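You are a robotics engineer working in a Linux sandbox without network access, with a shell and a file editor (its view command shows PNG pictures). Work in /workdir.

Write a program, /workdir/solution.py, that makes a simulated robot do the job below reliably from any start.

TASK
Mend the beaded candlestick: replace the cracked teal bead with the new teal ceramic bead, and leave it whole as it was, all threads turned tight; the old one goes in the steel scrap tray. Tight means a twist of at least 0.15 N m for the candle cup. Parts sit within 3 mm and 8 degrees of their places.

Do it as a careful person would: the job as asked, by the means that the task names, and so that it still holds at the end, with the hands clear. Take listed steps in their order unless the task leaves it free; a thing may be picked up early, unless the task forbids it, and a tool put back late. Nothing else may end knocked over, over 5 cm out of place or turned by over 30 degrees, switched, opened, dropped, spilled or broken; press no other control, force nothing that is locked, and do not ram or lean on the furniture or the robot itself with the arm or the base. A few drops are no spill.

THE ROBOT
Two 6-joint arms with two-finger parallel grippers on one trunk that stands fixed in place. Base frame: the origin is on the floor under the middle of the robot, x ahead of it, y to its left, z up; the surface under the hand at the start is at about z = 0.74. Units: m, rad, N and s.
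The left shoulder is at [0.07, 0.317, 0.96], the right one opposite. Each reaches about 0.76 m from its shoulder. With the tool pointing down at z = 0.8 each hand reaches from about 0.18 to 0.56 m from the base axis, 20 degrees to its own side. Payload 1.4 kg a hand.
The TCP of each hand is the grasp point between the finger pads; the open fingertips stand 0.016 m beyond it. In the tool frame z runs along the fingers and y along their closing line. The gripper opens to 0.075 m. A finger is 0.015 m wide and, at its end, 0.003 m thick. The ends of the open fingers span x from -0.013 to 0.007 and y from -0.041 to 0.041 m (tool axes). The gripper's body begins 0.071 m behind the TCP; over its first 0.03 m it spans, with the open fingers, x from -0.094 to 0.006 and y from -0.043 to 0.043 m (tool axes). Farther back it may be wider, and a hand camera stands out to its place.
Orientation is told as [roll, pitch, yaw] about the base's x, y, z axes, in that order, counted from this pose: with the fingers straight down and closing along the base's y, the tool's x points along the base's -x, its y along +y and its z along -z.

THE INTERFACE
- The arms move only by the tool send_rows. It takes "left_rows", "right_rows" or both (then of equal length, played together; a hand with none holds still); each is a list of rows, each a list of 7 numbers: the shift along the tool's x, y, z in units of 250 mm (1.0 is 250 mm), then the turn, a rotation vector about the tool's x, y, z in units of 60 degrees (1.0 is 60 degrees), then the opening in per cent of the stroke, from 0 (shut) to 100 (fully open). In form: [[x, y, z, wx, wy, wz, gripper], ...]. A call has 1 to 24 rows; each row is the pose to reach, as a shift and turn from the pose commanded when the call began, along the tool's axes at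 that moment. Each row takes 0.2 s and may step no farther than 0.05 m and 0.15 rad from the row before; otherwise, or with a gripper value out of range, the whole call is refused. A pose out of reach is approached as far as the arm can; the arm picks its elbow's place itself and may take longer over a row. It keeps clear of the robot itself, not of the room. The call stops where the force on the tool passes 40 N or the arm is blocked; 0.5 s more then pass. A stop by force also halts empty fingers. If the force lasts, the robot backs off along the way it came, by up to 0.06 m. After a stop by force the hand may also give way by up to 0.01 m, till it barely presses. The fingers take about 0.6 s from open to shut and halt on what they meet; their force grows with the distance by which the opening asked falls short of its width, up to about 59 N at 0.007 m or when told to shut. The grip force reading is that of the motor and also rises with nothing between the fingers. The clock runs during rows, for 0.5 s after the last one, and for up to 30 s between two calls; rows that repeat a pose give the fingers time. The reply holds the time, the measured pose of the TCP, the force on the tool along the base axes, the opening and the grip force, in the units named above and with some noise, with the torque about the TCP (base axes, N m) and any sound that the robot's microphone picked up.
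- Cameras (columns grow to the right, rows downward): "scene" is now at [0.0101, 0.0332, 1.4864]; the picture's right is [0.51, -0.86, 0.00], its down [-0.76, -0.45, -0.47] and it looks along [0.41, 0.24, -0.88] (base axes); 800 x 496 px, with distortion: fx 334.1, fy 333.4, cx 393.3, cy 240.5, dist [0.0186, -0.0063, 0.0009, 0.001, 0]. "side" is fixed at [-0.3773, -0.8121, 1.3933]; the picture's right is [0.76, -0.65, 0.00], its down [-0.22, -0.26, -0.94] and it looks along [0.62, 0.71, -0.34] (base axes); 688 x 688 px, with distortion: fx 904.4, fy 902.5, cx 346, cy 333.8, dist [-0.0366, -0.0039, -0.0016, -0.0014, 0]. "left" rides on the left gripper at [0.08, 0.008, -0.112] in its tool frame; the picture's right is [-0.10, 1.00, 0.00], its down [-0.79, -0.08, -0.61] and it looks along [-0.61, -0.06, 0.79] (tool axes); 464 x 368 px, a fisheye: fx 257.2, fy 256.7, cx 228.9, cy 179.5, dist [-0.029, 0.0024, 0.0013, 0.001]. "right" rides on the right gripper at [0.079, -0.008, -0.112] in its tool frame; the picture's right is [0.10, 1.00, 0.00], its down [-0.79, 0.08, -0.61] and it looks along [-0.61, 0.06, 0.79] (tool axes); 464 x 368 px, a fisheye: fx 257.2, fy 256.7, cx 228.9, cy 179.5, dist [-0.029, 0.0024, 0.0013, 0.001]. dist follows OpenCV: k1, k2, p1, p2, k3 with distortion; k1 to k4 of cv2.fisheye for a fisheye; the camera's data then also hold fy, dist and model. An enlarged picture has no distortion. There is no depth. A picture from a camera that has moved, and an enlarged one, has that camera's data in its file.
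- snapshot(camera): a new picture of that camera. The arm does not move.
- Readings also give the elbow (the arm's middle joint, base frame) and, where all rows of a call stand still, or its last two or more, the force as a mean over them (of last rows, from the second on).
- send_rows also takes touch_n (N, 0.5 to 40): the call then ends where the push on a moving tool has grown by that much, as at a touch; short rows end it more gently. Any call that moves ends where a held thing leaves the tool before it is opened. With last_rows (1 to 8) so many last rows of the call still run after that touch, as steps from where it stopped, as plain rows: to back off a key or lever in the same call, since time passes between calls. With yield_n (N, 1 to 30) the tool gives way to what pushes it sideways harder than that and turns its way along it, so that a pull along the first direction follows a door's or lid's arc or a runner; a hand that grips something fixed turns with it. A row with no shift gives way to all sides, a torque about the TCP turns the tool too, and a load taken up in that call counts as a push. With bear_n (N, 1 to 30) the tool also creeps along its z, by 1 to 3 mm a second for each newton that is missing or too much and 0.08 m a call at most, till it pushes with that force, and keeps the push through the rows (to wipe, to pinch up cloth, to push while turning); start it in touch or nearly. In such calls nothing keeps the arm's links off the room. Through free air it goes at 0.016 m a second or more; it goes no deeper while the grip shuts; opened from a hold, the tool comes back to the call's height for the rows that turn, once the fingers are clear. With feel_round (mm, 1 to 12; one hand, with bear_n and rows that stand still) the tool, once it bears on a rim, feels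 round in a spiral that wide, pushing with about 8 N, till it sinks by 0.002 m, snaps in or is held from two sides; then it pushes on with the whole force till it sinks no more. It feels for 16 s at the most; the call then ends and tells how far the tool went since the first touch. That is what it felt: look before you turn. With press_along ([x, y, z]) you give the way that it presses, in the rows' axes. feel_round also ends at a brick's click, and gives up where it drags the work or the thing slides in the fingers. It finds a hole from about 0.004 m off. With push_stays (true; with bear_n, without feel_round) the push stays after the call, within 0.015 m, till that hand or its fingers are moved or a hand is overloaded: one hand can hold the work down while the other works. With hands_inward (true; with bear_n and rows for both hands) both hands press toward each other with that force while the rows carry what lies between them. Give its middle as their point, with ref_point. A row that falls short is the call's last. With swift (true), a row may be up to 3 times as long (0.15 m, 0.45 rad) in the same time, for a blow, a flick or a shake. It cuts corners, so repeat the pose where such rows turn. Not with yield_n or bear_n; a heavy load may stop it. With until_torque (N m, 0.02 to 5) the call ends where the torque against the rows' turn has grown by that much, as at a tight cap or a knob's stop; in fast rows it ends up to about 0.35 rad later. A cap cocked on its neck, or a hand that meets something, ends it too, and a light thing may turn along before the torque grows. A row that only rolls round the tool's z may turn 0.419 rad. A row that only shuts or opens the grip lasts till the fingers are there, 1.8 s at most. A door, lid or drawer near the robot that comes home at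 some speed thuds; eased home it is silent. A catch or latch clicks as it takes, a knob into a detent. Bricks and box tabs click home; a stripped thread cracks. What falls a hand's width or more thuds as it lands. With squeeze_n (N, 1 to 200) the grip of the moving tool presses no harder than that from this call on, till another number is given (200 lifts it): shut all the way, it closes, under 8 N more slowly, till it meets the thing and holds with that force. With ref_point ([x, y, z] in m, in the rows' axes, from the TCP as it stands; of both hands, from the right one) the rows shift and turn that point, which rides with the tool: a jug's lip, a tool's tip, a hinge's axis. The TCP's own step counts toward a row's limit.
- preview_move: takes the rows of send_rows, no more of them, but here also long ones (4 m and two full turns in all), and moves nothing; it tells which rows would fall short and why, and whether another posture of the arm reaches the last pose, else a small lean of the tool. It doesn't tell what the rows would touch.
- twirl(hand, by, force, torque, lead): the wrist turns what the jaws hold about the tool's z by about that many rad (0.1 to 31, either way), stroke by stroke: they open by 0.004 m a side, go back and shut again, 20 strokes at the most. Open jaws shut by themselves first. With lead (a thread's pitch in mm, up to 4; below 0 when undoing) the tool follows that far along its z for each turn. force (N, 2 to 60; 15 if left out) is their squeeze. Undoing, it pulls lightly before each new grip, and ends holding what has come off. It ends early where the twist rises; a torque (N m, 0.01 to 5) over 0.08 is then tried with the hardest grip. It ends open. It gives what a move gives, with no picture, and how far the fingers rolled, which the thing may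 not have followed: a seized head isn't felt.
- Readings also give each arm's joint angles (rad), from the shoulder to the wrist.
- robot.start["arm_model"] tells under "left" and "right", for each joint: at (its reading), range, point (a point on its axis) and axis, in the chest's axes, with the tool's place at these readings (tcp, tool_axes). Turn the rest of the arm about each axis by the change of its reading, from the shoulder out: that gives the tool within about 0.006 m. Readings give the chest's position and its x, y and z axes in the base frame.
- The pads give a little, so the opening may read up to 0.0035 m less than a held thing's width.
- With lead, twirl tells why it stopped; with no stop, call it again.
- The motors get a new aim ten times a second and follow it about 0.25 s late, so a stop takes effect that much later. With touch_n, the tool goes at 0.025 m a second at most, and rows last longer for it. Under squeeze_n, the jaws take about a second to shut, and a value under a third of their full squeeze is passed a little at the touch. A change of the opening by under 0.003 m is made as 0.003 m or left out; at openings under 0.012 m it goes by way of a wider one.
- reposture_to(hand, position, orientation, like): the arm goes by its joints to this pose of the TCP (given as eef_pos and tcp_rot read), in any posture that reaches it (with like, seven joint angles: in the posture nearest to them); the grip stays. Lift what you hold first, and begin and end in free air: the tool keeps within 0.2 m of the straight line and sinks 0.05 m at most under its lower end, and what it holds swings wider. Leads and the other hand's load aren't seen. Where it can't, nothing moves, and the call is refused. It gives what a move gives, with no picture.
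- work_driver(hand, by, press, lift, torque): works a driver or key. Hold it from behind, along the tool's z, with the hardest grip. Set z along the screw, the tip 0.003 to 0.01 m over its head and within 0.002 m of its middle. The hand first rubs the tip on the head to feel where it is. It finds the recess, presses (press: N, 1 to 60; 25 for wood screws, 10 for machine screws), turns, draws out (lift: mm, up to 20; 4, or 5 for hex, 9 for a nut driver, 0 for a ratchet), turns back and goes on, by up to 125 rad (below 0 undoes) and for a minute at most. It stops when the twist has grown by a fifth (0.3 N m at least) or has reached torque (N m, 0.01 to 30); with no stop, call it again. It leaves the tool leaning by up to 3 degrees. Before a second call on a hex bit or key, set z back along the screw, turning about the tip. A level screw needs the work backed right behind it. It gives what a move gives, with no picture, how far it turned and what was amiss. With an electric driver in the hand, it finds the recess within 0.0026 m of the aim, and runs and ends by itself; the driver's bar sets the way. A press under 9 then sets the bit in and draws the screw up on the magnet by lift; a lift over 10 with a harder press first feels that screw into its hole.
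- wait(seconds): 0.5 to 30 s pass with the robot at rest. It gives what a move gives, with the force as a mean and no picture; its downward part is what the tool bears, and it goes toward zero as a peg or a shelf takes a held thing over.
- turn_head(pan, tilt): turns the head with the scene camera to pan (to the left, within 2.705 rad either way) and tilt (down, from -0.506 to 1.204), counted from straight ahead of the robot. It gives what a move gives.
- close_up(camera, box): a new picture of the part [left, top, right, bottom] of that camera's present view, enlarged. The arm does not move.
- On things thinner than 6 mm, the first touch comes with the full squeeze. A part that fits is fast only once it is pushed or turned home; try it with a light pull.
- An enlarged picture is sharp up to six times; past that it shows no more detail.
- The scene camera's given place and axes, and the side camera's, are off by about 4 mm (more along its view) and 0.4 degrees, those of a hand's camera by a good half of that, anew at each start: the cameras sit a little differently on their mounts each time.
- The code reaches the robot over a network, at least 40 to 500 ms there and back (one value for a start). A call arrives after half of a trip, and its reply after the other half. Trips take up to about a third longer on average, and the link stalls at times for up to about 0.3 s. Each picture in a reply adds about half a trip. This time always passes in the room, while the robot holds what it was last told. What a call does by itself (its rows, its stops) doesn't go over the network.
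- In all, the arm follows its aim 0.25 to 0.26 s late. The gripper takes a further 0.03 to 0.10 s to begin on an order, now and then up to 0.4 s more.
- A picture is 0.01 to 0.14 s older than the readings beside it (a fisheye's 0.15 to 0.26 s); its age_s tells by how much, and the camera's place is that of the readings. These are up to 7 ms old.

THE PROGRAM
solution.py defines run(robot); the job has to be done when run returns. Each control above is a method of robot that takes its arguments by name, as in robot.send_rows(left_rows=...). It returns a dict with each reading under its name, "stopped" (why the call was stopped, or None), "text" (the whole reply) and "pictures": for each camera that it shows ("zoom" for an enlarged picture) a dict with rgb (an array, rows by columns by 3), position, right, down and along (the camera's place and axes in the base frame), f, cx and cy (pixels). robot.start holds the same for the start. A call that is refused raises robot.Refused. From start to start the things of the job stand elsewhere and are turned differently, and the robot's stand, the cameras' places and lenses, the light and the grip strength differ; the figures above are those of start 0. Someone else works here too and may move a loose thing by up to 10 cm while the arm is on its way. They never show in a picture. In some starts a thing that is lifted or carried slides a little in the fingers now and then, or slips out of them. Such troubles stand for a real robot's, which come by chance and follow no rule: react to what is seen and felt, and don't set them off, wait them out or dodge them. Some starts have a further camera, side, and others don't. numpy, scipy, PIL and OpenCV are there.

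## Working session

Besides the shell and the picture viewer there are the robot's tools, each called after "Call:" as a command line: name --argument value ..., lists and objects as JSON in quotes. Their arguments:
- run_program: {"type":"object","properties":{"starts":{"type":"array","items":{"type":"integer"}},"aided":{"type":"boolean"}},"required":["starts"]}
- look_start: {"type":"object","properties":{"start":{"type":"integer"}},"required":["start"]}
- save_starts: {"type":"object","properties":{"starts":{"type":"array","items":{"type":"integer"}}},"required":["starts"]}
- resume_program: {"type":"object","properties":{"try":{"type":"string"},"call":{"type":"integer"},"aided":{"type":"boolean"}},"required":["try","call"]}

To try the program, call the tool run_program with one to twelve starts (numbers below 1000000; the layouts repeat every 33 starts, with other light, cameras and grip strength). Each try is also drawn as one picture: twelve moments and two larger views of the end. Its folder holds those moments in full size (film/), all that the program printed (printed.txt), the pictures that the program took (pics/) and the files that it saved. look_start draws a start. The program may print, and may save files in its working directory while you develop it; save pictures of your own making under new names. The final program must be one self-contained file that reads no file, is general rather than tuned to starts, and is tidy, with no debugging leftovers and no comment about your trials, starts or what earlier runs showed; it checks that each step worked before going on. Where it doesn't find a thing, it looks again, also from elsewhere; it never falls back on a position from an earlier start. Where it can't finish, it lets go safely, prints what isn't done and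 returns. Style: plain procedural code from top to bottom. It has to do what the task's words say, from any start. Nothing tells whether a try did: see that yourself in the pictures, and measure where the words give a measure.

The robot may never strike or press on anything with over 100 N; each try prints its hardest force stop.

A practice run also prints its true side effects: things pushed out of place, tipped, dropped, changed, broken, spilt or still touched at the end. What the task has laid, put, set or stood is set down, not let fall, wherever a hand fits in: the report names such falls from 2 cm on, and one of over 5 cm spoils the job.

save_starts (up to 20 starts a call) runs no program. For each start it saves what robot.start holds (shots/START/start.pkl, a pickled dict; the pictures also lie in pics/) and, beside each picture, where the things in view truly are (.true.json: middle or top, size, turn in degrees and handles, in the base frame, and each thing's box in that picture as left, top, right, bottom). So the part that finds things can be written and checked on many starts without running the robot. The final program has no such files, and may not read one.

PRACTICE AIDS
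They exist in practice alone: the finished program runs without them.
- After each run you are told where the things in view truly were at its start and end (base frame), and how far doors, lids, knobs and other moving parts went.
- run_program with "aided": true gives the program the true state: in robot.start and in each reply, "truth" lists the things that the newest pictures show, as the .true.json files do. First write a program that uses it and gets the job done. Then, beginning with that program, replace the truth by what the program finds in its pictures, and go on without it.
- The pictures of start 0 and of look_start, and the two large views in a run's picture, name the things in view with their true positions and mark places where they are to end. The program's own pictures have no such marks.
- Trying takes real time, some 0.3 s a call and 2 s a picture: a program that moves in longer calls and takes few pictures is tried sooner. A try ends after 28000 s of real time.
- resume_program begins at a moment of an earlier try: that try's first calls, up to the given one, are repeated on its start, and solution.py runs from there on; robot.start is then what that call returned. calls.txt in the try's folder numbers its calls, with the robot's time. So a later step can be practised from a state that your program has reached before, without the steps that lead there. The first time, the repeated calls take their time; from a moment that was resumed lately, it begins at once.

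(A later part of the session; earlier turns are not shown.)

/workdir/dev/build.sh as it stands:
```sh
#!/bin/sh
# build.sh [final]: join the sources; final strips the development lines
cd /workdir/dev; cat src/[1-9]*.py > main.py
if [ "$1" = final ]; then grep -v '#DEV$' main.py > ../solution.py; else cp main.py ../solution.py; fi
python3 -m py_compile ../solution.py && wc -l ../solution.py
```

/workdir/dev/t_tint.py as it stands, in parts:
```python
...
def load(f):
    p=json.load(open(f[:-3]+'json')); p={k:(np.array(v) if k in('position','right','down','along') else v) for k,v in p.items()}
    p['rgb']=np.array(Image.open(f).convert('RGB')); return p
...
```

Call:
run_program --starts '[73,74,77,78,80,81,82,85]' --aided true

```text
start 73: the program ran to its end; ended at 753 s after 379 calls; force stops 0; side effects: none; picture: runs/042_start73/film.png
truly, at the start (base frame, m): candlestick foot middle [0.547, 0.19, 0.817], turned -42.0 degrees; blue ceramic bead middle [0.547, 0.19, 0.774], turned -42.0 degrees; brass spacer middle [0.547, 0.19, 0.793], turned -42.0 degrees; teal ceramic bead middle [0.385, 0.101, 0.755], turned -94.0 degrees; brass spacer middle [0.547, 0.19, 0.836], turned -42.0 degrees; red melon bead middle [0.547, 0.19, 0.853], turned -42.0 degrees; white ceramic bead middle [0.547, 0.19, 0.874], turned -42.0 degrees; candle cup middle [0.547, 0.19, 0.902], turned -42.0 degrees; cracked teal bead middle [0.547, 0.19, 0.814], turned -42.0 degrees; w scrap tray top [0.518, -0.039, 0.744], turned -35.0 degrees; steel scrap tray middle [0.518, -0.039, 0.75], turned -35.0 degrees
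truly, at the end (base frame, m): candlestick foot middle [0.541, 0.192, 0.817], turned -42.0 degrees; blue ceramic bead middle [0.541, 0.192, 0.774], turned -42.0 degrees; brass spacer middle [0.541, 0.192, 0.793], turned -42.0 degrees; teal ceramic bead middle [0.54, 0.193, 0.814], turned -72.0 degrees; brass spacer middle [0.541, 0.193, 0.836], turned -42.0 degrees; red melon bead middle [0.541, 0.192, 0.853], turned -19.0 degrees; white ceramic bead middle [0.541, 0.192, 0.874], turned -13.0 degrees; candle cup middle [0.541, 0.192, 0.902], turned 9.0 degrees; cracked teal bead middle [0.53, -0.044, 0.759], turned -43.0 degrees; w scrap tray top [0.518, -0.039, 0.744], turned -35.0 degrees
Looking again, because the white part is not where it was.
Done: the new bead is on, the cup is tight and the cracked bead is in the tray.

start 74: the program ran to its end; ended at 858 s after 387 calls; force stops 0; side effects: none; picture: runs/042_start74/film.png
truly, at the start (base frame, m): candlestick foot middle [0.407, 0.03, 0.817], turned -52.0 degrees; blue ceramic bead middle [0.407, 0.03, 0.774], turned -52.0 degrees; brass spacer middle [0.407, 0.03, 0.793], turned -52.0 degrees; teal ceramic bead middle [0.291, 0.161, 0.755], turned -132.0 degrees; brass spacer middle [0.407, 0.03, 0.836], turned -52.0 degrees; red melon bead middle [0.407, 0.03, 0.853], turned -52.0 degrees; white ceramic bead middle [0.407, 0.03, 0.874], turned -52.0 degrees; candle cup middle [0.407, 0.03, 0.902], turned -52.0 degrees; cracked teal bead middle [0.407, 0.03, 0.814], turned -52.0 degrees; w scrap tray top [0.44, -0.15, 0.744], turned -90.0 degrees; steel scrap tray middle [0.44, -0.15, 0.75], turned -90.0 degrees; leaflet middle [0.631, 0.089, 0.873], turned -88.0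 degrees
truly, at the end (base frame, m): candlestick foot middle [0.409, 0.03, 0.817], turned -55.0 degrees; blue ceramic bead middle [0.409, 0.03, 0.774], turned -55.0 degrees; brass spacer middle [0.409, 0.03, 0.793], turned -55.0 degrees; teal ceramic bead middle [0.408, 0.03, 0.814], turned 126.0 degrees; brass spacer middle [0.409, 0.03, 0.836], turned 146.0 degrees; red melon bead middle [0.409, 0.03, 0.853], turned -79.0 degrees; white ceramic bead middle [0.409, 0.029, 0.874], turned -58.0 degrees; candle cup middle [0.409, 0.03, 0.902], turned -12.0 degrees; cracked teal bead middle [0.449, -0.16, 0.759], turned -64.0 degrees; w scrap tray top [0.44, -0.15, 0.744], turned -90.0 degrees
Looking again, because the cup part is not where it was.
Done: the new bead is on, the cup is tight and the cracked bead is in the tray.

start 77: the program ran to its end; ended at 857 s after 451 calls; force stops 0; side effects: none; picture: runs/042_start77/film.png
truly, at the start (base frame, m): candlestick foot middle [0.483, 0.271, 0.817], turned -2.0 degrees; blue ceramic bead middle [0.483, 0.271, 0.774], turned -2.0 degrees; brass spacer middle [0.483, 0.271, 0.793], turned -2.0 degrees; teal ceramic bead middle [0.385, 0.203, 0.755], turned 93.0 degrees; brass spacer middle [0.483, 0.271, 0.836], turned -2.0 degrees; red melon bead middle [0.483, 0.271, 0.853], turned -2.0 degrees; white ceramic bead middle [0.483, 0.271, 0.874], turned -2.0 degrees; candle cup middle [0.483, 0.271, 0.902], turned -2.0 degrees; cracked teal bead middle [0.483, 0.271, 0.814], turned -2.0 degrees; w scrap tray top [0.466, 0.007, 0.744], turned -157.0 degrees; steel scrap tray middle [0.466, 0.007, 0.75], turned -157.0 degrees
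truly, at the end (base frame, m): candlestick foot middle [0.482, 0.268, 0.817], turned -4.0 degrees; blue ceramic bead middle [0.482, 0.268, 0.774], turned -5.0 degrees; brass spacer middle [0.482, 0.268, 0.793], turned -5.0 degrees; teal ceramic bead middle [0.482, 0.268, 0.814], turned 110.0 degrees; brass spacer middle [0.483, 0.268, 0.836], turned -18.0 degrees; red melon bead middle [0.483, 0.268, 0.853], turned -6.0 degrees; white ceramic bead middle [0.481, 0.269, 0.874], turned -6.0 degrees; candle cup middle [0.482, 0.268, 0.902], turned -160.0 degrees; cracked teal bead middle [0.465, 0.007, 0.759], turned -68.0 degrees; w scrap tray top [0.466, 0.007, 0.744], turned -157.0 degrees
Looking again, because the spacer part is not where it was.
Looking again, because the cup part slipped out of the fingers.
Looking again, because the cup part slipped out of the fingers.
Done: the new bead is on, the cup is tight and the cracked bead is in the tray.

start 78: the program ran to its end; ended at 609 s after 358 calls; force stops 0; side effects: none; picture: runs/042_start78/film.png
truly, at the start (base frame, m): candlestick foot middle [0.411, 0.156, 0.817], turned -125.0 degrees; blue ceramic bead middle [0.411, 0.156, 0.774], turned -125.0 degrees; brass spacer middle [0.411, 0.156, 0.793], turned -125.0 degrees; teal ceramic bead middle [0.271, 0.185, 0.755], turned 33.0 degrees; brass spacer middle [0.411, 0.156, 0.836], turned -125.0 degrees; red melon bead middle [0.411, 0.156, 0.853], turned -125.0 degrees; white ceramic bead middle [0.411, 0.156, 0.874], turned -125.0 degrees; candle cup middle [0.411, 0.156, 0.902], turned -125.0 degrees; cracked teal bead middle [0.411, 0.156, 0.814], turned -125.0 degrees; w scrap tray top [0.44, -0.15, 0.744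], turned -90.0 degrees; steel scrap tray middle [0.44, -0.15, 0.75], turned -90.0 degrees; leaflet middle [0.625, 0.213, 0.873], turned -98.0 degrees
truly, at the end (base frame, m): candlestick foot middle [0.41, 0.155, 0.817], turned -124.0 degrees; blue ceramic bead middle [0.41, 0.155, 0.774], turned -124.0 degrees; brass spacer middle [0.41, 0.155, 0.793], turned -124.0 degrees; teal ceramic bead middle [0.41, 0.155, 0.814], turned 84.0 degrees; brass spacer middle [0.41, 0.155, 0.836], turned -126.0 degrees; red melon bead middle [0.41, 0.154, 0.853], turned 154.0 degrees; white ceramic bead middle [0.41, 0.154, 0.874], turned -97.0 degrees; candle cup middle [0.41, 0.155, 0.902], turned -79.0 degrees; cracked teal bead middle [0.436, -0.138, 0.759], turned -151.0 degrees; w scrap tray top [0.44, -0.15, 0.744], turned -90.0 degrees
Looking again, because the red part slipped out of the fingers.
Done: the new bead is on, the cup is tight and the cracked bead is in the tray.

start 80: the program ran to its end; ended at 620 s after 356 calls; force stops 0; side effects: none; picture: runs/042_start80/film.png
truly, at the start (base frame, m): candlestick foot middle [0.355, 0.206, 0.817], turned -133.0 degrees; blue ceramic bead middle [0.355, 0.206, 0.774], turned -133.0 degrees; brass spacer middle [0.355, 0.206, 0.793], turned -133.0 degrees; teal ceramic bead middle [0.563, 0.272, 0.755], turned -18.0 degrees; brass spacer middle [0.355, 0.206, 0.836], turned -133.0 degrees; red melon bead middle [0.355, 0.206, 0.853], turned -133.0 degrees; white ceramic bead middle [0.355, 0.206, 0.874], turned -133.0 degrees; candle cup middle [0.355, 0.206, 0.902], turned -133.0 degrees; cracked teal bead middle [0.355, 0.206, 0.814], turned -133.0 degrees; w scrap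 tray top [0.46, 0.003, 0.744], turned -178.0 degrees; steel scrap tray middle [0.46, 0.003, 0.75], turned -178.0 degrees
truly, at the end (base frame, m): candlestick foot middle [0.354, 0.205, 0.817], turned -132.0 degrees; blue ceramic bead middle [0.354, 0.205, 0.774], turned -133.0 degrees; brass spacer middle [0.354, 0.205, 0.793], turned -133.0 degrees; teal ceramic bead middle [0.354, 0.205, 0.814], turned -73.0 degrees; brass spacer middle [0.354, 0.205, 0.836], turned 119.0 degrees; red melon bead middle [0.354, 0.205, 0.853], turned -105.0 degrees; white ceramic bead middle [0.353, 0.206, 0.874], turned -105.0 degrees; candle cup middle [0.354, 0.205, 0.902], turned -72.0 degrees; cracked teal bead middle [0.46, 0.0, 0.759], turned 157.0 degrees; w scrap tray top [0.46, 0.003, 0.744], turned -178.0 degrees
Looking again, because the spacer part slipped out of the fingers.
Done: the new bead is on, the cup is tight and the cracked bead is in the tray.

start 81: the program ran to its end; ended at 640 s after 366 calls; force stops 0; side effects: none; picture: runs/042_start81/film.png
truly, at the start (base frame, m): candlestick foot middle [0.435, 0.149, 0.817], turned -60.0 degrees; blue ceramic bead middle [0.435, 0.149, 0.774], turned -60.0 degrees; brass spacer middle [0.435, 0.149, 0.793], turned -60.0 degrees; teal ceramic bead middle [0.376, 0.391, 0.755], turned -55.0 degrees; brass spacer middle [0.435, 0.149, 0.836], turned -60.0 degrees; red melon bead middle [0.435, 0.149, 0.853], turned -60.0 degrees; white ceramic bead middle [0.435, 0.149, 0.874], turned -60.0 degrees; candle cup middle [0.435, 0.149, 0.902], turned -60.0 degrees; cracked teal bead middle [0.435, 0.149, 0.814], turned -60.0 degrees; w scrap tray top [0.49, -0.05, 0.744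], turned -90.0 degrees; steel scrap tray middle [0.49, -0.05, 0.75], turned -90.0 degrees
truly, at the end (base frame, m): candlestick foot middle [0.437, 0.148, 0.817], turned -62.0 degrees; blue ceramic bead middle [0.437, 0.148, 0.774], turned -62.0 degrees; brass spacer middle [0.437, 0.148, 0.793], turned -62.0 degrees; teal ceramic bead middle [0.438, 0.149, 0.814], turned -95.0 degrees; brass spacer middle [0.438, 0.148, 0.836], turned -67.0 degrees; red melon bead middle [0.438, 0.149, 0.853], turned -65.0 degrees; white ceramic bead middle [0.437, 0.148, 0.874], turned -63.0 degrees; candle cup middle [0.437, 0.148, 0.902], turned -22.0 degrees; cracked teal bead middle [0.49, -0.049, 0.759], turned -62.0 degrees; w scrap tray top [0.49, -0.05, 0.744], turned -90.0 degrees
Done: the new bead is on, the cup is tight and the cracked bead is in the tray.

start 82: the program ran to its end; ended at 688 s after 353 calls; force stops 0; side effects: none; picture: runs/042_start82/film.png
truly, at the start (base frame, m): candlestick foot middle [0.357, -0.089, 0.817], turned -119.0 degrees; blue ceramic bead middle [0.357, -0.089, 0.774], turned -119.0 degrees; brass spacer middle [0.357, -0.089, 0.793], turned -119.0 degrees; teal ceramic bead middle [0.441, 0.03, 0.755], turned 21.0 degrees; brass spacer middle [0.357, -0.089, 0.836], turned -119.0 degrees; red melon bead middle [0.357, -0.089, 0.853], turned -119.0 degrees; white ceramic bead middle [0.357, -0.089, 0.874], turned -119.0 degrees; candle cup middle [0.357, -0.089, 0.902], turned -119.0 degrees; cracked teal bead middle [0.357, -0.089, 0.814], turned -119.0 degrees; w scrap tray top [0.276, -0.346, 0.744], turned -135.0 degrees; steel scrap tray middle [0.276, -0.346, 0.75], turned -135.0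 degrees; leaflet middle [0.601, -0.23, 0.873], turned -146.0 degrees
truly, at the end (base frame, m): candlestick foot middle [0.356, -0.089, 0.817], turned -119.0 degrees; blue ceramic bead middle [0.356, -0.089, 0.774], turned -119.0 degrees; brass spacer middle [0.356, -0.089, 0.793], turned -120.0 degrees; teal ceramic bead middle [0.356, -0.089, 0.814], turned 104.0 degrees; brass spacer middle [0.357, -0.089, 0.836], turned -121.0 degrees; red melon bead middle [0.356, -0.089, 0.853], turned -121.0 degrees; white ceramic bead middle [0.356, -0.089, 0.874], turned -121.0 degrees; candle cup middle [0.356, -0.089, 0.902], turned -73.0 degrees; cracked teal bead middle [0.275, -0.348, 0.759], turned 146.0 degrees; w scrap tray top [0.276, -0.346, 0.744], turned -135.0 degrees; steel scrap tray middle [0.276, -0.346, 0.75], turned -135.0 degrees; pack of steel rods middle [0.421, -0.746, 0.77], turned -132.0 degrees
Done: the new bead is on, the cup is tight and the cracked bead is in the tray.

start 85: the program ran to its end; ended at 618 s after 355 calls; force stops 0; side effects: none; picture: runs/042_start85/film.png
truly, at the start (base frame, m): candlestick foot middle [0.411, 0.251, 0.817], turned -39.0 degrees; blue ceramic bead middle [0.411, 0.251, 0.774], turned -39.0 degrees; brass spacer middle [0.411, 0.251, 0.793], turned -39.0 degrees; teal ceramic bead middle [0.257, 0.333, 0.755], turned 47.0 degrees; brass spacer middle [0.411, 0.251, 0.836], turned -39.0 degrees; red melon bead middle [0.411, 0.251, 0.853], turned -39.0 degrees; white ceramic bead middle [0.411, 0.251, 0.874], turned -39.0 degrees; candle cup middle [0.411, 0.251, 0.902], turned -39.0 degrees; cracked teal bead middle [0.411, 0.251, 0.814], turned -39.0 degrees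; w scrap tray top [0.44, -0.05, 0.744], turned -90.0 degrees; steel scrap tray middle [0.44, -0.05, 0.75], turned -90.0 degrees; leaflet middle [0.639, 0.072, 0.873], turned -82.0 degrees; pack of steel rods middle [0.825, -0.23, 0.77], turned -87.0 degrees
truly, at the end (base frame, m): candlestick foot middle [0.411, 0.25, 0.817], turned -39.0 degrees; blue ceramic bead middle [0.411, 0.25, 0.774], turned -39.0 degrees; brass spacer middle [0.411, 0.25, 0.793], turned -39.0 degrees; teal ceramic bead middle [0.411, 0.25, 0.814], turned -42.0 degrees; brass spacer middle [0.412, 0.249, 0.836], turned -39.0 degrees; red melon bead middle [0.411, 0.25, 0.853], turned -54.0 degrees; white ceramic bead middle [0.411, 0.249, 0.874], turned -40.0 degrees; candle cup middle [0.411, 0.25, 0.902], turned 21.0 degrees; cracked teal bead middle [0.445, -0.052, 0.759], turned -50.0 degrees; w scrap tray top [0.44, -0.05, 0.744], turned -90.0 degrees
Looking again, because the red part is not where it was.
Done: the new bead is on, the cup is tight and the cracked bead is in the tray.
```

```bash
cd /workdir; cat > dev/t_preload.py <<'E'
import glob,sys,re
for d in sorted(glob.glob('runs/04[1-9]*')):
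    L=open(d+'/log.txt',errors='ignore').read().split('\n'); foot=cup=None; first=None; tz=[]
    for l in L:
        if 'TRUE candlestick foot' in l: foot=float(l.split('yaw')[1])
        if 'TRUE candle cup' in l: cup=float(l.split('yaw')[1])
        if l.startswith('== put on cup'): first=None
        if l.startswith('screw 1 ') and first is None: first=cup-foot
        if l.startswith('tight?'): last=l
    print(d[5:],'%.0f'%((first-(cup-foot))%360),last,end=' | ')
E
python3 dev/t_preload.py
```

```text
041_start66 50 tight? 143.34 True turned 0.02 | 041_start67 52 tight? 142.94 True turned 0.03 | 041_start68 52 tight? 143.24 True turned 0.02 | 041_start70 52 tight? 142.62 True turned 0.03 | 041_start71 48 tight? 142.99 True turned 0.02 | 041_start72 55 tight? 142.94 True turned 0.02 | 041_start73 58 tight? 143.19 True turned 0.01 | 041_start75 47 tight? 143.07 True turned 0.01 | 041_start76 58 tight? 143.08 True turned 0.02 | 041_start79 53 tight? 142.91 True turned 0.02 | 041_start84 58 tight? 143.41 True turned 0.01 | 041_start98 56 tight? 142.85 True turned 0.03 | 042_start73 55 tight? 143.17 True turned 0.02 | 042_start74 60 tight? 143.01 True turned 0.02 | 042_start77 62 tight? 143.19 True turned 0.03 | 042_start78 53 tight? 143.00 True turned 0.03 | 042_start80 52 tight? 143.07 True turned 0.02 | 042_start81 61 tight? 142.97 True turned 0.02 | 042_start82 60 tight? 142.66 True turned 0.02 | 042_start85 50 tight? 143.01 True turned 0.01 | 
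```

```bash
cd /workdir; cp -r dev/src dev/src_v6; sh dev/build.sh final; awk 'length>120{print FILENAME": "FNR": "length}' solution.py; grep -n -i 'dbg\|#DEV\|truth\|open(' solution.py; python3 -m pyflakes solution.py 2>&1 | head; cp solution.py dev/final_v2.py; grep -n '#' solution.py | cut -c1-130
```

```text
1627 ../solution.py
python3.13: No module named pyflakes
17:JOINTS = [0, 1, 3, 4, 5, 6]   # the readings that belong to real joints
18:STROKE = 0.075                # of the gripper
19:FINGERTIP = 0.0155            # beyond the TCP
20:PALM = 0.0615                 # free depth behind the TCP
24:THREAD_START = 0.149          # height of the cup's base where it takes the thread
30:WORK_RADIUS = 0.395           # within this, an upright hand reaches over the rod
31:CRUISE = 0.21                 # height of the TCP over the table that clears the candlestick
32:LOW = 0.085                   # the same where nothing tall is in the way
33:HOVER = 0.06                  # of the hand over the place where it grips
34:TWISTS = (0.0, 0.4, -0.4, 0.8, -0.8, 1.2, -1.2, 1.55, -1.55)   # wrist rolls to choose from
35:LEANS = (0.0, 0.15, 0.3, 0.45, 0.6)                            # outward leans of the fingers
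37:HALF_TWIST = 1.8              # wrist roll to either side in a screwing stroke
38:BEAD_SQUEEZE = 40             # N
39:CUP_SQUEEZE = 50              # N
40:TIGHT = 0.25                  # N m: well over what is asked, and less than turns the foot on the bench
41:STANDING = 0.35               # a part tilted by less than this stands on its end
58:# ---------------------------------------------------------------- shapes
59:# A shape has solids (profiles of radius and height, turned about z), rings (radius, height),
60:# lines (3-D polylines) and hiders (solids that only cover the rest).
164:# ---------------------------------------------------------------- rotations
189:# ---------------------------------------------------------------- pictures
405:# ---------------------------------------------------------------- the arms
646:# ---------------------------------------------------------------- looking from the hand
755:# ---------------------------------------------------------------- the bench from above
789:    wood &= (green > np.percentile(green[core], 5) - 0.1) & (green < 0.04)   # overexposed wood turns yellow
930:    if part.colour == "brass":   # much like the wood, so it has to stand out from it
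982:# ---------------------------------------------------------------- finding room
1058:# ---------------------------------------------------------------- picking and placing
1224:# ---------------------------------------------------------------- the whole candlestick
1249:    move(arm, start + shift + sag, sagging, 0.003)   # the arm springs back as the table takes the weight
1296:# ---------------------------------------------------------------- on the rod
1539:# ---------------------------------------------------------------- the job
```

Call:
run_program --starts '[152,153,155,157,159,160,161,163,164,168,177,181]'

```text
start 152: the program ran to its end; ended at 677 s after 368 calls; force stops 0; side effects: none; picture: runs/043_start152/film.png
truly, at the start (base frame, m): candlestick foot middle [0.544, 0.265, 0.817], turned -66.0 degrees; blue ceramic bead middle [0.544, 0.265, 0.774], turned -66.0 degrees; brass spacer middle [0.544, 0.265, 0.793], turned -66.0 degrees; teal ceramic bead middle [0.409, 0.345, 0.755], turned -75.0 degrees; brass spacer middle [0.544, 0.265, 0.836], turned -66.0 degrees; red melon bead middle [0.544, 0.265, 0.853], turned -66.0 degrees; white ceramic bead middle [0.544, 0.265, 0.874], turned -66.0 degrees; candle cup middle [0.544, 0.265, 0.902], turned -66.0 degrees; cracked teal bead middle [0.544, 0.265, 0.814], turned -66.0 degrees; w scrap tray top [0.54, 0.0, 0.744], turned -90.0 degrees; steel scrap tray middle [0.54, 0.0, 0.75], turned -90.0 degrees
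truly, at the end (base frame, m): candlestick foot middle [0.541, 0.266, 0.817], turned -55.0 degrees; blue ceramic bead middle [0.541, 0.266, 0.774], turned -55.0 degrees; brass spacer middle [0.541, 0.266, 0.793], turned -55.0 degrees; teal ceramic bead middle [0.541, 0.267, 0.814], turned -89.0 degrees; brass spacer middle [0.542, 0.266, 0.836], turned -56.0 degrees; red melon bead middle [0.541, 0.267, 0.853], turned -58.0 degrees; white ceramic bead middle [0.541, 0.267, 0.874], turned -57.0 degrees; candle cup middle [0.541, 0.266, 0.902], turned -20.0 degrees; cracked teal bead middle [0.547, -0.008, 0.759], turned -78.0 degrees; w scrap tray top [0.54, 0.0, 0.744], turned -90.0 degrees
Done: the new bead is on, the cup is tight and the cracked bead is in the tray.

start 153: the program ran to its end; ended at 778 s after 374 calls; force stops 0; side effects: none; picture: runs/043_start153/film.png
truly, at the start (base frame, m): candlestick foot middle [0.513, 0.203, 0.817], turned -70.0 degrees; blue ceramic bead middle [0.513, 0.203, 0.774], turned -70.0 degrees; brass spacer middle [0.513, 0.203, 0.793], turned -70.0 degrees; teal ceramic bead middle [0.402, 0.293, 0.755], turned 91.0 degrees; brass spacer middle [0.513, 0.203, 0.836], turned -70.0 degrees; red melon bead middle [0.513, 0.203, 0.853], turned -70.0 degrees; white ceramic bead middle [0.513, 0.203, 0.874], turned -70.0 degrees; candle cup middle [0.513, 0.203, 0.902], turned -70.0 degrees; cracked teal bead middle [0.513, 0.203, 0.814], turned -70.0 degrees; w scrap tray top [0.49, -0.05, 0.744], turned -90.0 degrees; steel scrap tray middle [0.49, -0.05, 0.75], turned -90.0 degrees
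truly, at the end (base frame, m): candlestick foot middle [0.506, 0.201, 0.817], turned -69.0 degrees; blue ceramic bead middle [0.506, 0.201, 0.774], turned -69.0 degrees; brass spacer middle [0.506, 0.201, 0.793], turned -70.0 degrees; teal ceramic bead middle [0.506, 0.201, 0.814], turned 77.0 degrees; brass spacer middle [0.507, 0.201, 0.836], turned -67.0 degrees; red melon bead middle [0.507, 0.201, 0.853], turned -69.0 degrees; white ceramic bead middle [0.507, 0.202, 0.874], turned -68.0 degrees; candle cup middle [0.506, 0.201, 0.902], turned -16.0 degrees; cracked teal bead middle [0.495, -0.05, 0.759], turned -62.0 degrees; w scrap tray top [0.49, -0.05, 0.744], turned -90.0 degrees
Looking again, because the cup part is not where it was.
Done: the new bead is on, the cup is tight and the cracked bead is in the tray.

start 155: the program ran to its end; ended at 616 s after 382 calls; force stops 0; side effects: none; picture: runs/043_start155/film.png
truly, at the start (base frame, m): candlestick foot middle [0.479, 0.369, 0.817], turned -107.0 degrees; blue ceramic bead middle [0.479, 0.369, 0.774], turned -107.0 degrees; brass spacer middle [0.479, 0.369, 0.793], turned -107.0 degrees; teal ceramic bead middle [0.509, 0.204, 0.755], turned -52.0 degrees; brass spacer middle [0.479, 0.369, 0.836], turned -107.0 degrees; red melon bead middle [0.479, 0.369, 0.853], turned -107.0 degrees; white ceramic bead middle [0.479, 0.369, 0.874], turned -107.0 degrees; candle cup middle [0.479, 0.369, 0.902], turned -107.0 degrees; cracked teal bead middle [0.479, 0.369, 0.814], turned -107.0 degrees; w scrap tray top [0.639, 0.214, 0.744], turned 80.0 degrees
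truly, at the end (base frame, m): candlestick foot middle [0.48, 0.372, 0.817], turned -103.0 degrees; blue ceramic bead middle [0.48, 0.372, 0.774], turned -103.0 degrees; brass spacer middle [0.48, 0.372, 0.793], turned -103.0 degrees; teal ceramic bead middle [0.479, 0.372, 0.814], turned -33.0 degrees; brass spacer middle [0.48, 0.372, 0.836], turned -103.0 degrees; red melon bead middle [0.479, 0.372, 0.853], turned -104.0 degrees; white ceramic bead middle [0.479, 0.372, 0.874], turned -103.0 degrees; candle cup middle [0.48, 0.372, 0.902], turned -59.0 degrees; cracked teal bead middle [0.643, 0.211, 0.759], turned -122.0 degrees; w scrap tray top [0.639, 0.214, 0.744], turned 80.0 degrees
Done: the new bead is on, the cup is tight and the cracked bead is in the tray.

start 157: the program ran to its end; ended at 867 s after 427 calls; force stops 0; side effects: none; picture: runs/043_start157/film.png
truly, at the start (base frame, m): candlestick foot middle [0.454, -0.085, 0.817], turned -74.0 degrees; blue ceramic bead middle [0.454, -0.085, 0.774], turned -74.0 degrees; brass spacer middle [0.454, -0.085, 0.793], turned -74.0 degrees; teal ceramic bead middle [0.529, 0.11, 0.755], turned 150.0 degrees; brass spacer middle [0.454, -0.085, 0.836], turned -74.0 degrees; red melon bead middle [0.454, -0.085, 0.853], turned -74.0 degrees; white ceramic bead middle [0.454, -0.085, 0.874], turned -74.0 degrees; candle cup middle [0.454, -0.085, 0.902], turned -74.0 degrees; cracked teal bead middle [0.454, -0.085, 0.814], turned -74.0 degrees; w scrap tray top [0.311, -0.311, 0.744], turned -135.0 degrees; steel scrap tray middle [0.311, -0.311, 0.75], turned -135.0 degrees; leaflet middle [0.665, -0.297, 0.873], turned -145.0 degrees
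truly, at the end (base frame, m): candlestick foot middle [0.455, -0.091, 0.817], turned -72.0 degrees; blue ceramic bead middle [0.455, -0.091, 0.774], turned -72.0 degrees; brass spacer middle [0.455, -0.091, 0.793], turned -72.0 degrees; teal ceramic bead middle [0.455, -0.092, 0.814], turned 135.0 degrees; brass spacer middle [0.455, -0.091, 0.836], turned -99.0 degrees; red melon bead middle [0.456, -0.091, 0.853], turned -74.0 degrees; white ceramic bead middle [0.455, -0.091, 0.874], turned -74.0 degrees; candle cup middle [0.455, -0.091, 0.902], turned -29.0 degrees; cracked teal bead middle [0.309, -0.313, 0.759], turned -147.0 degrees; w scrap tray top [0.311, -0.311, 0.744], turned -135.0 degrees; steel scrap tray middle [0.311, -0.311, 0.75], turned -135.0 degrees; pack of steel rods middle [0.456, -0.711, 0.77], turned -132.0 degrees
Looking again, because send_rows was refused: row 8 steps farther than a row can; nothing moved.
Done: the new bead is on, the cup is tight and the cracked bead is in the tray.

start 159: the program ran to its end; ended at 814 s after 395 calls; force stops 0; side effects: none; picture: runs/043_start159/film.png
truly, at the start (base frame, m): candlestick foot middle [0.458, -0.021, 0.817], turned -124.0 degrees; blue ceramic bead middle [0.458, -0.021, 0.774], turned -124.0 degrees; brass spacer middle [0.458, -0.021, 0.793], turned -124.0 degrees; teal ceramic bead middle [0.543, 0.127, 0.755], turned 44.0 degrees; brass spacer middle [0.458, -0.021, 0.836], turned -124.0 degrees; red melon bead middle [0.458, -0.021, 0.853], turned -124.0 degrees; white ceramic bead middle [0.458, -0.021, 0.874], turned -124.0 degrees; candle cup middle [0.458, -0.021, 0.902], turned -124.0 degrees; cracked teal bead middle [0.458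, -0.021, 0.814], turned -124.0 degrees; w scrap tray top [0.54, -0.2, 0.744], turned -90.0 degrees; steel scrap tray middle [0.54, -0.2, 0.75], turned -90.0 degrees
truly, at the end (base frame, m): candlestick foot middle [0.457, -0.027, 0.817], turned -122.0 degrees; blue ceramic bead middle [0.457, -0.027, 0.774], turned -122.0 degrees; brass spacer middle [0.457, -0.027, 0.793], turned -122.0 degrees; teal ceramic bead middle [0.457, -0.028, 0.814], turned 115.0 degrees; brass spacer middle [0.457, -0.028, 0.836], turned -124.0 degrees; red melon bead middle [0.457, -0.028, 0.853], turned -122.0 degrees; white ceramic bead middle [0.458, -0.028, 0.874], turned -121.0 degrees; candle cup middle [0.457, -0.027, 0.902], turned 126.0 degrees; cracked teal bead middle [0.538, -0.203, 0.759], turned -142.0 degrees; w scrap tray top [0.54, -0.2, 0.744], turned -90.0 degrees
Done: the new bead is on, the cup is tight and the cracked bead is in the tray.

start 160: the program ran to its end; ended at 647 s after 369 calls; force stops 0; side effects: none; picture: runs/043_start160/film.png
truly, at the start (base frame, m): candlestick foot middle [0.472, 0.232, 0.817], turned -97.0 degrees; blue ceramic bead middle [0.472, 0.232, 0.774], turned -97.0 degrees; brass spacer middle [0.472, 0.232, 0.793], turned -97.0 degrees; teal ceramic bead middle [0.581, 0.131, 0.755], turned 127.0 degrees; brass spacer middle [0.472, 0.232, 0.836], turned -97.0 degrees; red melon bead middle [0.472, 0.232, 0.853], turned -97.0 degrees; white ceramic bead middle [0.472, 0.232, 0.874], turned -97.0 degrees; candle cup middle [0.472, 0.232, 0.902], turned -97.0 degrees; cracked teal bead middle [0.472, 0.232, 0.814], turned -97.0 degrees; w scrap tray top [0.59, -0.05, 0.744], turned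 -90.0 degrees; steel scrap tray middle [0.59, -0.05, 0.75], turned -90.0 degrees
truly, at the end (base frame, m): candlestick foot middle [0.473, 0.233, 0.817], turned -97.0 degrees; blue ceramic bead middle [0.473, 0.233, 0.774], turned -97.0 degrees; brass spacer middle [0.473, 0.233, 0.793], turned -97.0 degrees; teal ceramic bead middle [0.473, 0.233, 0.814], turned 86.0 degrees; brass spacer middle [0.473, 0.234, 0.836], turned -97.0 degrees; red melon bead middle [0.473, 0.233, 0.853], turned -98.0 degrees; white ceramic bead middle [0.473, 0.232, 0.874], turned -98.0 degrees; candle cup middle [0.473, 0.233, 0.902], turned -44.0 degrees; cracked teal bead middle [0.589, -0.042, 0.759], turned -122.0 degrees; w scrap tray top [0.59, -0.05, 0.744], turned -90.0 degrees
Done: the new bead is on, the cup is tight and the cracked bead is in the tray.

start 161: the program ran to its end; ended at 634 s after 342 calls; force stops 0; side effects: none; picture: runs/043_start161/film.png
truly, at the start (base frame, m): candlestick foot middle [0.442, 0.273, 0.817], turned -91.0 degrees; blue ceramic bead middle [0.442, 0.273, 0.774], turned -91.0 degrees; brass spacer middle [0.442, 0.273, 0.793], turned -91.0 degrees; teal ceramic bead middle [0.508, 0.174, 0.755], turned -32.0 degrees; brass spacer middle [0.442, 0.273, 0.836], turned -91.0 degrees; red melon bead middle [0.442, 0.273, 0.853], turned -91.0 degrees; white ceramic bead middle [0.442, 0.273, 0.874], turned -91.0 degrees; candle cup middle [0.442, 0.273, 0.902], turned -91.0 degrees; cracked teal bead middle [0.442, 0.273, 0.814], turned -91.0 degrees; w scrap tray top [0.49, -0.05, 0.744], turned -90.0 degrees; steel scrap tray middle [0.49, -0.05, 0.75], turned -90.0 degrees
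truly, at the end (base frame, m): candlestick foot middle [0.442, 0.273, 0.817], turned -91.0 degrees; blue ceramic bead middle [0.442, 0.273, 0.774], turned -91.0 degrees; brass spacer middle [0.442, 0.273, 0.793], turned -91.0 degrees; teal ceramic bead middle [0.441, 0.273, 0.814], turned 69.0 degrees; brass spacer middle [0.442, 0.273, 0.836], turned -91.0 degrees; red melon bead middle [0.441, 0.272, 0.853], turned 133.0 degrees; white ceramic bead middle [0.441, 0.274, 0.874], turned -92.0 degrees; candle cup middle [0.442, 0.273, 0.902], turned -33.0 degrees; cracked teal bead middle [0.498, -0.058, 0.759], turned -126.0 degrees; w scrap tray top [0.49, -0.05, 0.744], turned -90.0 degrees
Done: the new bead is on, the cup is tight and the cracked bead is in the tray.

start 163: the program ran to its end; ended at 725 s after 361 calls; force stops 0; side effects: none; picture: runs/043_start163/film.png
truly, at the start (base frame, m): candlestick foot middle [0.473, 0.234, 0.817], turned -115.0 degrees; blue ceramic bead middle [0.473, 0.234, 0.774], turned -115.0 degrees; brass spacer middle [0.473, 0.234, 0.793], turned -115.0 degrees; teal ceramic bead middle [0.339, 0.286, 0.755], turned 44.0 degrees; brass spacer middle [0.473, 0.234, 0.836], turned -115.0 degrees; red melon bead middle [0.473, 0.234, 0.853], turned -115.0 degrees; white ceramic bead middle [0.473, 0.234, 0.874], turned -115.0 degrees; candle cup middle [0.473, 0.234, 0.902], turned -115.0 degrees; cracked teal bead middle [0.473, 0.234, 0.814], turned -115.0 degrees; w scrap tray top [0.49, -0.15, 0.744], turned -90.0 degrees; steel scrap tray middle [0.49, -0.15, 0.75], turned -90.0 degrees
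truly, at the end (base frame, m): candlestick foot middle [0.474, 0.238, 0.817], turned -114.0 degrees; blue ceramic bead middle [0.474, 0.238, 0.774], turned -114.0 degrees; brass spacer middle [0.474, 0.238, 0.793], turned -114.0 degrees; teal ceramic bead middle [0.475, 0.239, 0.814], turned -54.0 degrees; brass spacer middle [0.475, 0.239, 0.836], turned -137.0 degrees; red melon bead middle [0.474, 0.239, 0.853], turned -115.0 degrees; white ceramic bead middle [0.474, 0.239, 0.874], turned -115.0 degrees; candle cup middle [0.474, 0.238, 0.902], turned -73.0 degrees; cracked teal bead middle [0.478, -0.134, 0.759], turned -152.0 degrees; w scrap tray top [0.49, -0.15, 0.744], turned -90.0 degrees
Done: the new bead is on, the cup is tight and the cracked bead is in the tray.

start 164: the program ran to its end; ended at 815 s after 391 calls; force stops 0; side effects: none; picture: runs/043_start164/film.png
truly, at the start (base frame, m): candlestick foot middle [0.442, 0.117, 0.817], turned -64.0 degrees; blue ceramic bead middle [0.442, 0.117, 0.774], turned -64.0 degrees; brass spacer middle [0.442, 0.117, 0.793], turned -64.0 degrees; teal ceramic bead middle [0.32, 0.155, 0.755], turned -135.0 degrees; brass spacer middle [0.442, 0.117, 0.836], turned -64.0 degrees; red melon bead middle [0.442, 0.117, 0.853], turned -64.0 degrees; white ceramic bead middle [0.442, 0.117, 0.874], turned -64.0 degrees; candle cup middle [0.442, 0.117, 0.902], turned -64.0 degrees; cracked teal bead middle [0.442, 0.117, 0.814], turned -64.0 degrees; w scrap tray top [0.49, -0.2, 0.744], turned -90.0 degrees; steel scrap tray middle [0.49, -0.2, 0.75], turned -90.0 degrees; leaflet middle [0.683, 0.167, 0.873], turned -86.0 degrees
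truly, at the end (base frame, m): candlestick foot middle [0.443, 0.119, 0.817], turned -62.0 degrees; blue ceramic bead middle [0.443, 0.119, 0.774], turned -63.0 degrees; brass spacer middle [0.443, 0.119, 0.793], turned -63.0 degrees; teal ceramic bead middle [0.443, 0.118, 0.814], turned -39.0 degrees; brass spacer middle [0.444, 0.118, 0.836], turned -64.0 degrees; red melon bead middle [0.443, 0.119, 0.853], turned -64.0 degrees; white ceramic bead middle [0.443, 0.119, 0.874], turned -63.0 degrees; candle cup middle [0.443, 0.119, 0.902], turned -23.0 degrees; cracked teal bead middle [0.486, -0.202, 0.759], turned -121.0 degrees; w scrap tray top [0.49, -0.2, 0.744], turned -90.0 degrees
Done: the new bead is on, the cup is tight and the cracked bead is in the tray.

start 168: the program ran to its end; ended at 628 s after 341 calls; force stops 0; side effects: none; picture: runs/043_start168/film.png
truly, at the start (base frame, m): candlestick foot middle [0.302, 0.135, 0.817], turned -96.0 degrees; blue ceramic bead middle [0.302, 0.135, 0.774], turned -96.0 degrees; brass spacer middle [0.302, 0.135, 0.793], turned -96.0 degrees; teal ceramic bead middle [0.468, 0.277, 0.755], turned 176.0 degrees; brass spacer middle [0.302, 0.135, 0.836], turned -96.0 degrees; red melon bead middle [0.302, 0.135, 0.853], turned -96.0 degrees; white ceramic bead middle [0.302, 0.135, 0.874], turned -96.0 degrees; candle cup middle [0.302, 0.135, 0.902], turned -96.0 degrees; cracked teal bead middle [0.302, 0.135, 0.814], turned -96.0 degrees; w scrap tray top [0.44, -0.1, 0.744], turned -90.0 degrees; steel scrap tray middle [0.44, -0.1, 0.75], turned -90.0 degrees; leaflet middle [0.659, 0.124, 0.873], turned -82.0 degrees
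truly, at the end (base frame, m): candlestick foot middle [0.301, 0.134, 0.817], turned -95.0 degrees; blue ceramic bead middle [0.301, 0.135, 0.774], turned -95.0 degrees; brass spacer middle [0.301, 0.135, 0.793], turned -95.0 degrees; teal ceramic bead middle [0.301, 0.135, 0.814], turned -146.0 degrees; brass spacer middle [0.301, 0.135, 0.836], turned -96.0 degrees; red melon bead middle [0.301, 0.135, 0.853], turned -95.0 degrees; white ceramic bead middle [0.3, 0.134, 0.874], turned -96.0 degrees; candle cup middle [0.301, 0.134, 0.902], turned -45.0 degrees; cracked teal bead middle [0.442, -0.104, 0.759], turned -85.0 degrees; w scrap tray top [0.44, -0.1, 0.744], turned -90.0 degrees
Done: the new bead is on, the cup is tight and the cracked bead is in the tray.

start 177: the program ran to its end; ended at 570 s after 333 calls; force stops 0; side effects: none; picture: runs/043_start177/film.png
truly, at the start (base frame, m): candlestick foot middle [0.411, 0.155, 0.817], turned -125.0 degrees; blue ceramic bead middle [0.411, 0.155, 0.774], turned -125.0 degrees; brass spacer middle [0.411, 0.155, 0.793], turned -125.0 degrees; teal ceramic bead middle [0.271, 0.185, 0.755], turned 33.0 degrees; brass spacer middle [0.411, 0.155, 0.836], turned -125.0 degrees; red melon bead middle [0.411, 0.155, 0.853], turned -125.0 degrees; white ceramic bead middle [0.411, 0.155, 0.874], turned -125.0 degrees; candle cup middle [0.411, 0.155, 0.902], turned -125.0 degrees; cracked teal bead middle [0.411, 0.155, 0.814], turned -125.0 degrees; w scrap tray top [0.44, -0.15, 0.744], turned -90.0 degrees; steel scrap tray middle [0.44, -0.15, 0.75], turned -90.0 degrees; leaflet middle [0.625, 0.213, 0.873], turned -98.0 degrees
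truly, at the end (base frame, m): candlestick foot middle [0.411, 0.156, 0.817], turned -125.0 degrees; blue ceramic bead middle [0.411, 0.156, 0.774], turned -125.0 degrees; brass spacer middle [0.411, 0.156, 0.793], turned -125.0 degrees; teal ceramic bead middle [0.411, 0.155, 0.814], turned 81.0 degrees; brass spacer middle [0.411, 0.156, 0.836], turned -130.0 degrees; red melon bead middle [0.41, 0.156, 0.853], turned -126.0 degrees; white ceramic bead middle [0.41, 0.156, 0.874], turned -127.0 degrees; candle cup middle [0.411, 0.156, 0.902], turned -77.0 degrees; cracked teal bead middle [0.437, -0.139, 0.759], turned -150.0 degrees; w scrap tray top [0.44, -0.15, 0.744], turned -90.0 degrees
Done: the new bead is on, the cup is tight and the cracked bead is in the tray.

start 181: the program ran to its end; ended at 683 s after 369 calls; force stops 0; side effects: none; picture: runs/043_start181/film.png
truly, at the start (base frame, m): candlestick foot middle [0.357, -0.089, 0.817], turned -119.0 degrees; blue ceramic bead middle [0.357, -0.089, 0.774], turned -119.0 degrees; brass spacer middle [0.357, -0.089, 0.793], turned -119.0 degrees; teal ceramic bead middle [0.441, 0.03, 0.755], turned 21.0 degrees; brass spacer middle [0.357, -0.089, 0.836], turned -119.0 degrees; red melon bead middle [0.357, -0.089, 0.853], turned -119.0 degrees; white ceramic bead middle [0.357, -0.089, 0.874], turned -119.0 degrees; candle cup middle [0.357, -0.089, 0.902], turned -119.0 degrees; cracked teal bead middle [0.357, -0.089, 0.814], turned -119.0 degrees; w scrap tray top [0.276, -0.346, 0.744], turned -135.0 degrees; steel scrap tray middle [0.276, -0.346, 0.75], turned -135.0 degrees; leaflet middle [0.601, -0.23, 0.873], turned -146.0 degrees
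truly, at the end (base frame, m): candlestick foot middle [0.357, -0.09, 0.817], turned -120.0 degrees; blue ceramic bead middle [0.357, -0.09, 0.774], turned -120.0 degrees; brass spacer middle [0.357, -0.09, 0.793], turned -120.0 degrees; teal ceramic bead middle [0.357, -0.09, 0.814], turned 102.0 degrees; brass spacer middle [0.358, -0.09, 0.836], turned -120.0 degrees; red melon bead middle [0.358, -0.09, 0.853], turned -119.0 degrees; white ceramic bead middle [0.357, -0.089, 0.874], turned -120.0 degrees; candle cup middle [0.357, -0.09, 0.902], turned 180.0 degrees; cracked teal bead middle [0.275, -0.347, 0.759], turned 148.0 degrees; w scrap tray top [0.276, -0.346, 0.744], turned -135.0 degrees; steel scrap tray middle [0.276, -0.346, 0.75], turned -135.0 degrees; pack of steel rods middle [0.421, -0.746, 0.77], turned -132.0 degrees
Done: the new bead is on, the cup is tight and the cracked bead is in the tray.
```

```bash
cd /workdir; grep -n -i 'refus' runs/043_start157/calls.txt | head; grep -c . runs/043_start157/calls.txt; grep -n 'turn_head' runs/043_start157/calls.txt; head -3 runs/043_start157/calls.txt; grep -a -l 'was refused' runs/*/log.txt runs/*/printed.txt 2>/dev/null
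```

```text
426
3:3 10.3 s turn_head
117:117 276.1 s turn_head
423:423 862.6 s turn_head
1 4.0 s send_rows
2 8.8 s send_rows
3 10.3 s turn_head
runs/028_start17/log.txt
runs/028_start17/printed.txt
runs/043_start157/printed.txt
```

View /workdir/runs/043_start157/film.png

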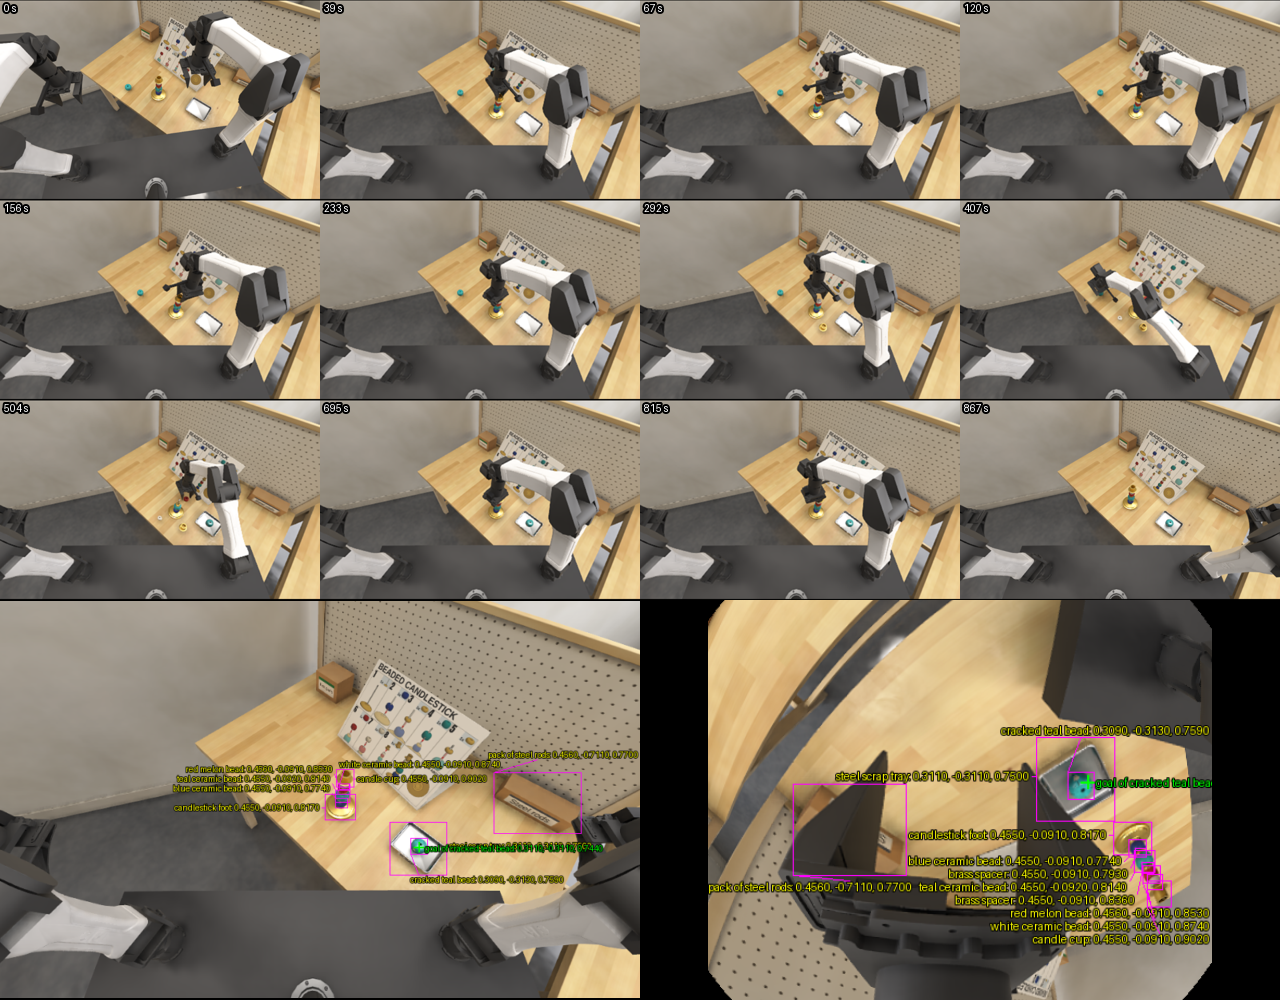

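```bash
cd /workdir; sed -n 104,122p runs/043_start157/calls.txt | tr '\n' ';'; echo; grep -a -B6 -A3 'was refused' runs/028_start17/log.txt | cut -c1-160 | head -14; python3 - <<'E'
import json,glob
for f in sorted(glob.glob('/workdir/runs/043_start157/pics/*.json'))[18:27]:
    j=json.load(open(f)); print(f[-14:],[round(v,3) for v in j['position']])
E
```

```text
104 249.6 s send_rows;105 251.2 s send_rows;106 252.1 s close_up;107 253.7 s send_rows;108 255.5 s send_rows;109 259.9 s send_rows;110 260.8 s close_up;111 262.7 s send_rows;112 264.1 s send_rows;113 265.6 s send_rows;114 267.4 s send_rows;115 273.1 s send_rows;116 274.7 s send_rows;117 276.1 s turn_head;118 276.9 s snapshot;119 278.2 s close_up;120 279.7 s close_up;121 281.2 s close_up;122 288.0 s send_rows;
   held cup [ 0.  -0.5 32.9] was [-0.2  0.3 32.8] tilt [-0.6 -0.4]
   is cup score 0.64 colour 1.00
   stick [435.3 226.3 739.5] 0.68
   over [1.7 0.1 1.1]
    #108 t208 l p[435.  227.2 944.1] e[-1.6  0.8 -0.7] a0.1 y92 F[ 1  0 -2] Tz0.00 g28.6/53   
== set cup left [390. 125. 740.] [-0.49  0.  ]
!! MISHAP send_rows was refused: row 6 steps farther than a row can; nothing moved
    #109 t209 l p[435.8 226.9 950.3] e[ 0.8 -0.3  0.5] a0.0 y92 F[-3  0 -3] Tz-0.01 g28.6/53   
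== set cup left [390. 125. 740.] [-0.49  0.  ]
    #110 t214 l p[389.5 123.7 876. ] e[-0.5 -1.3  3.2] a0.4 y-28 F[ 4 -2 -1] Tz-0.02 g28.6/53   
/067_zoom.json [0.355, -0.048, 1.038]
/075_zoom.json [0.354, -0.048, 1.037]
/084_zoom.json [0.356, -0.049, 1.039]
/093_zoom.json [0.354, -0.047, 1.039]
/102_zoom.json [0.355, -0.048, 1.04]
/110_zoom.json [0.357, -0.05, 1.041]
/118_zoom.json [0.355, -0.049, 1.042]
/126_zoom.json [0.357, -0.05, 1.042]
/132_zoom.json [0.448, -0.176, 1.038]
```

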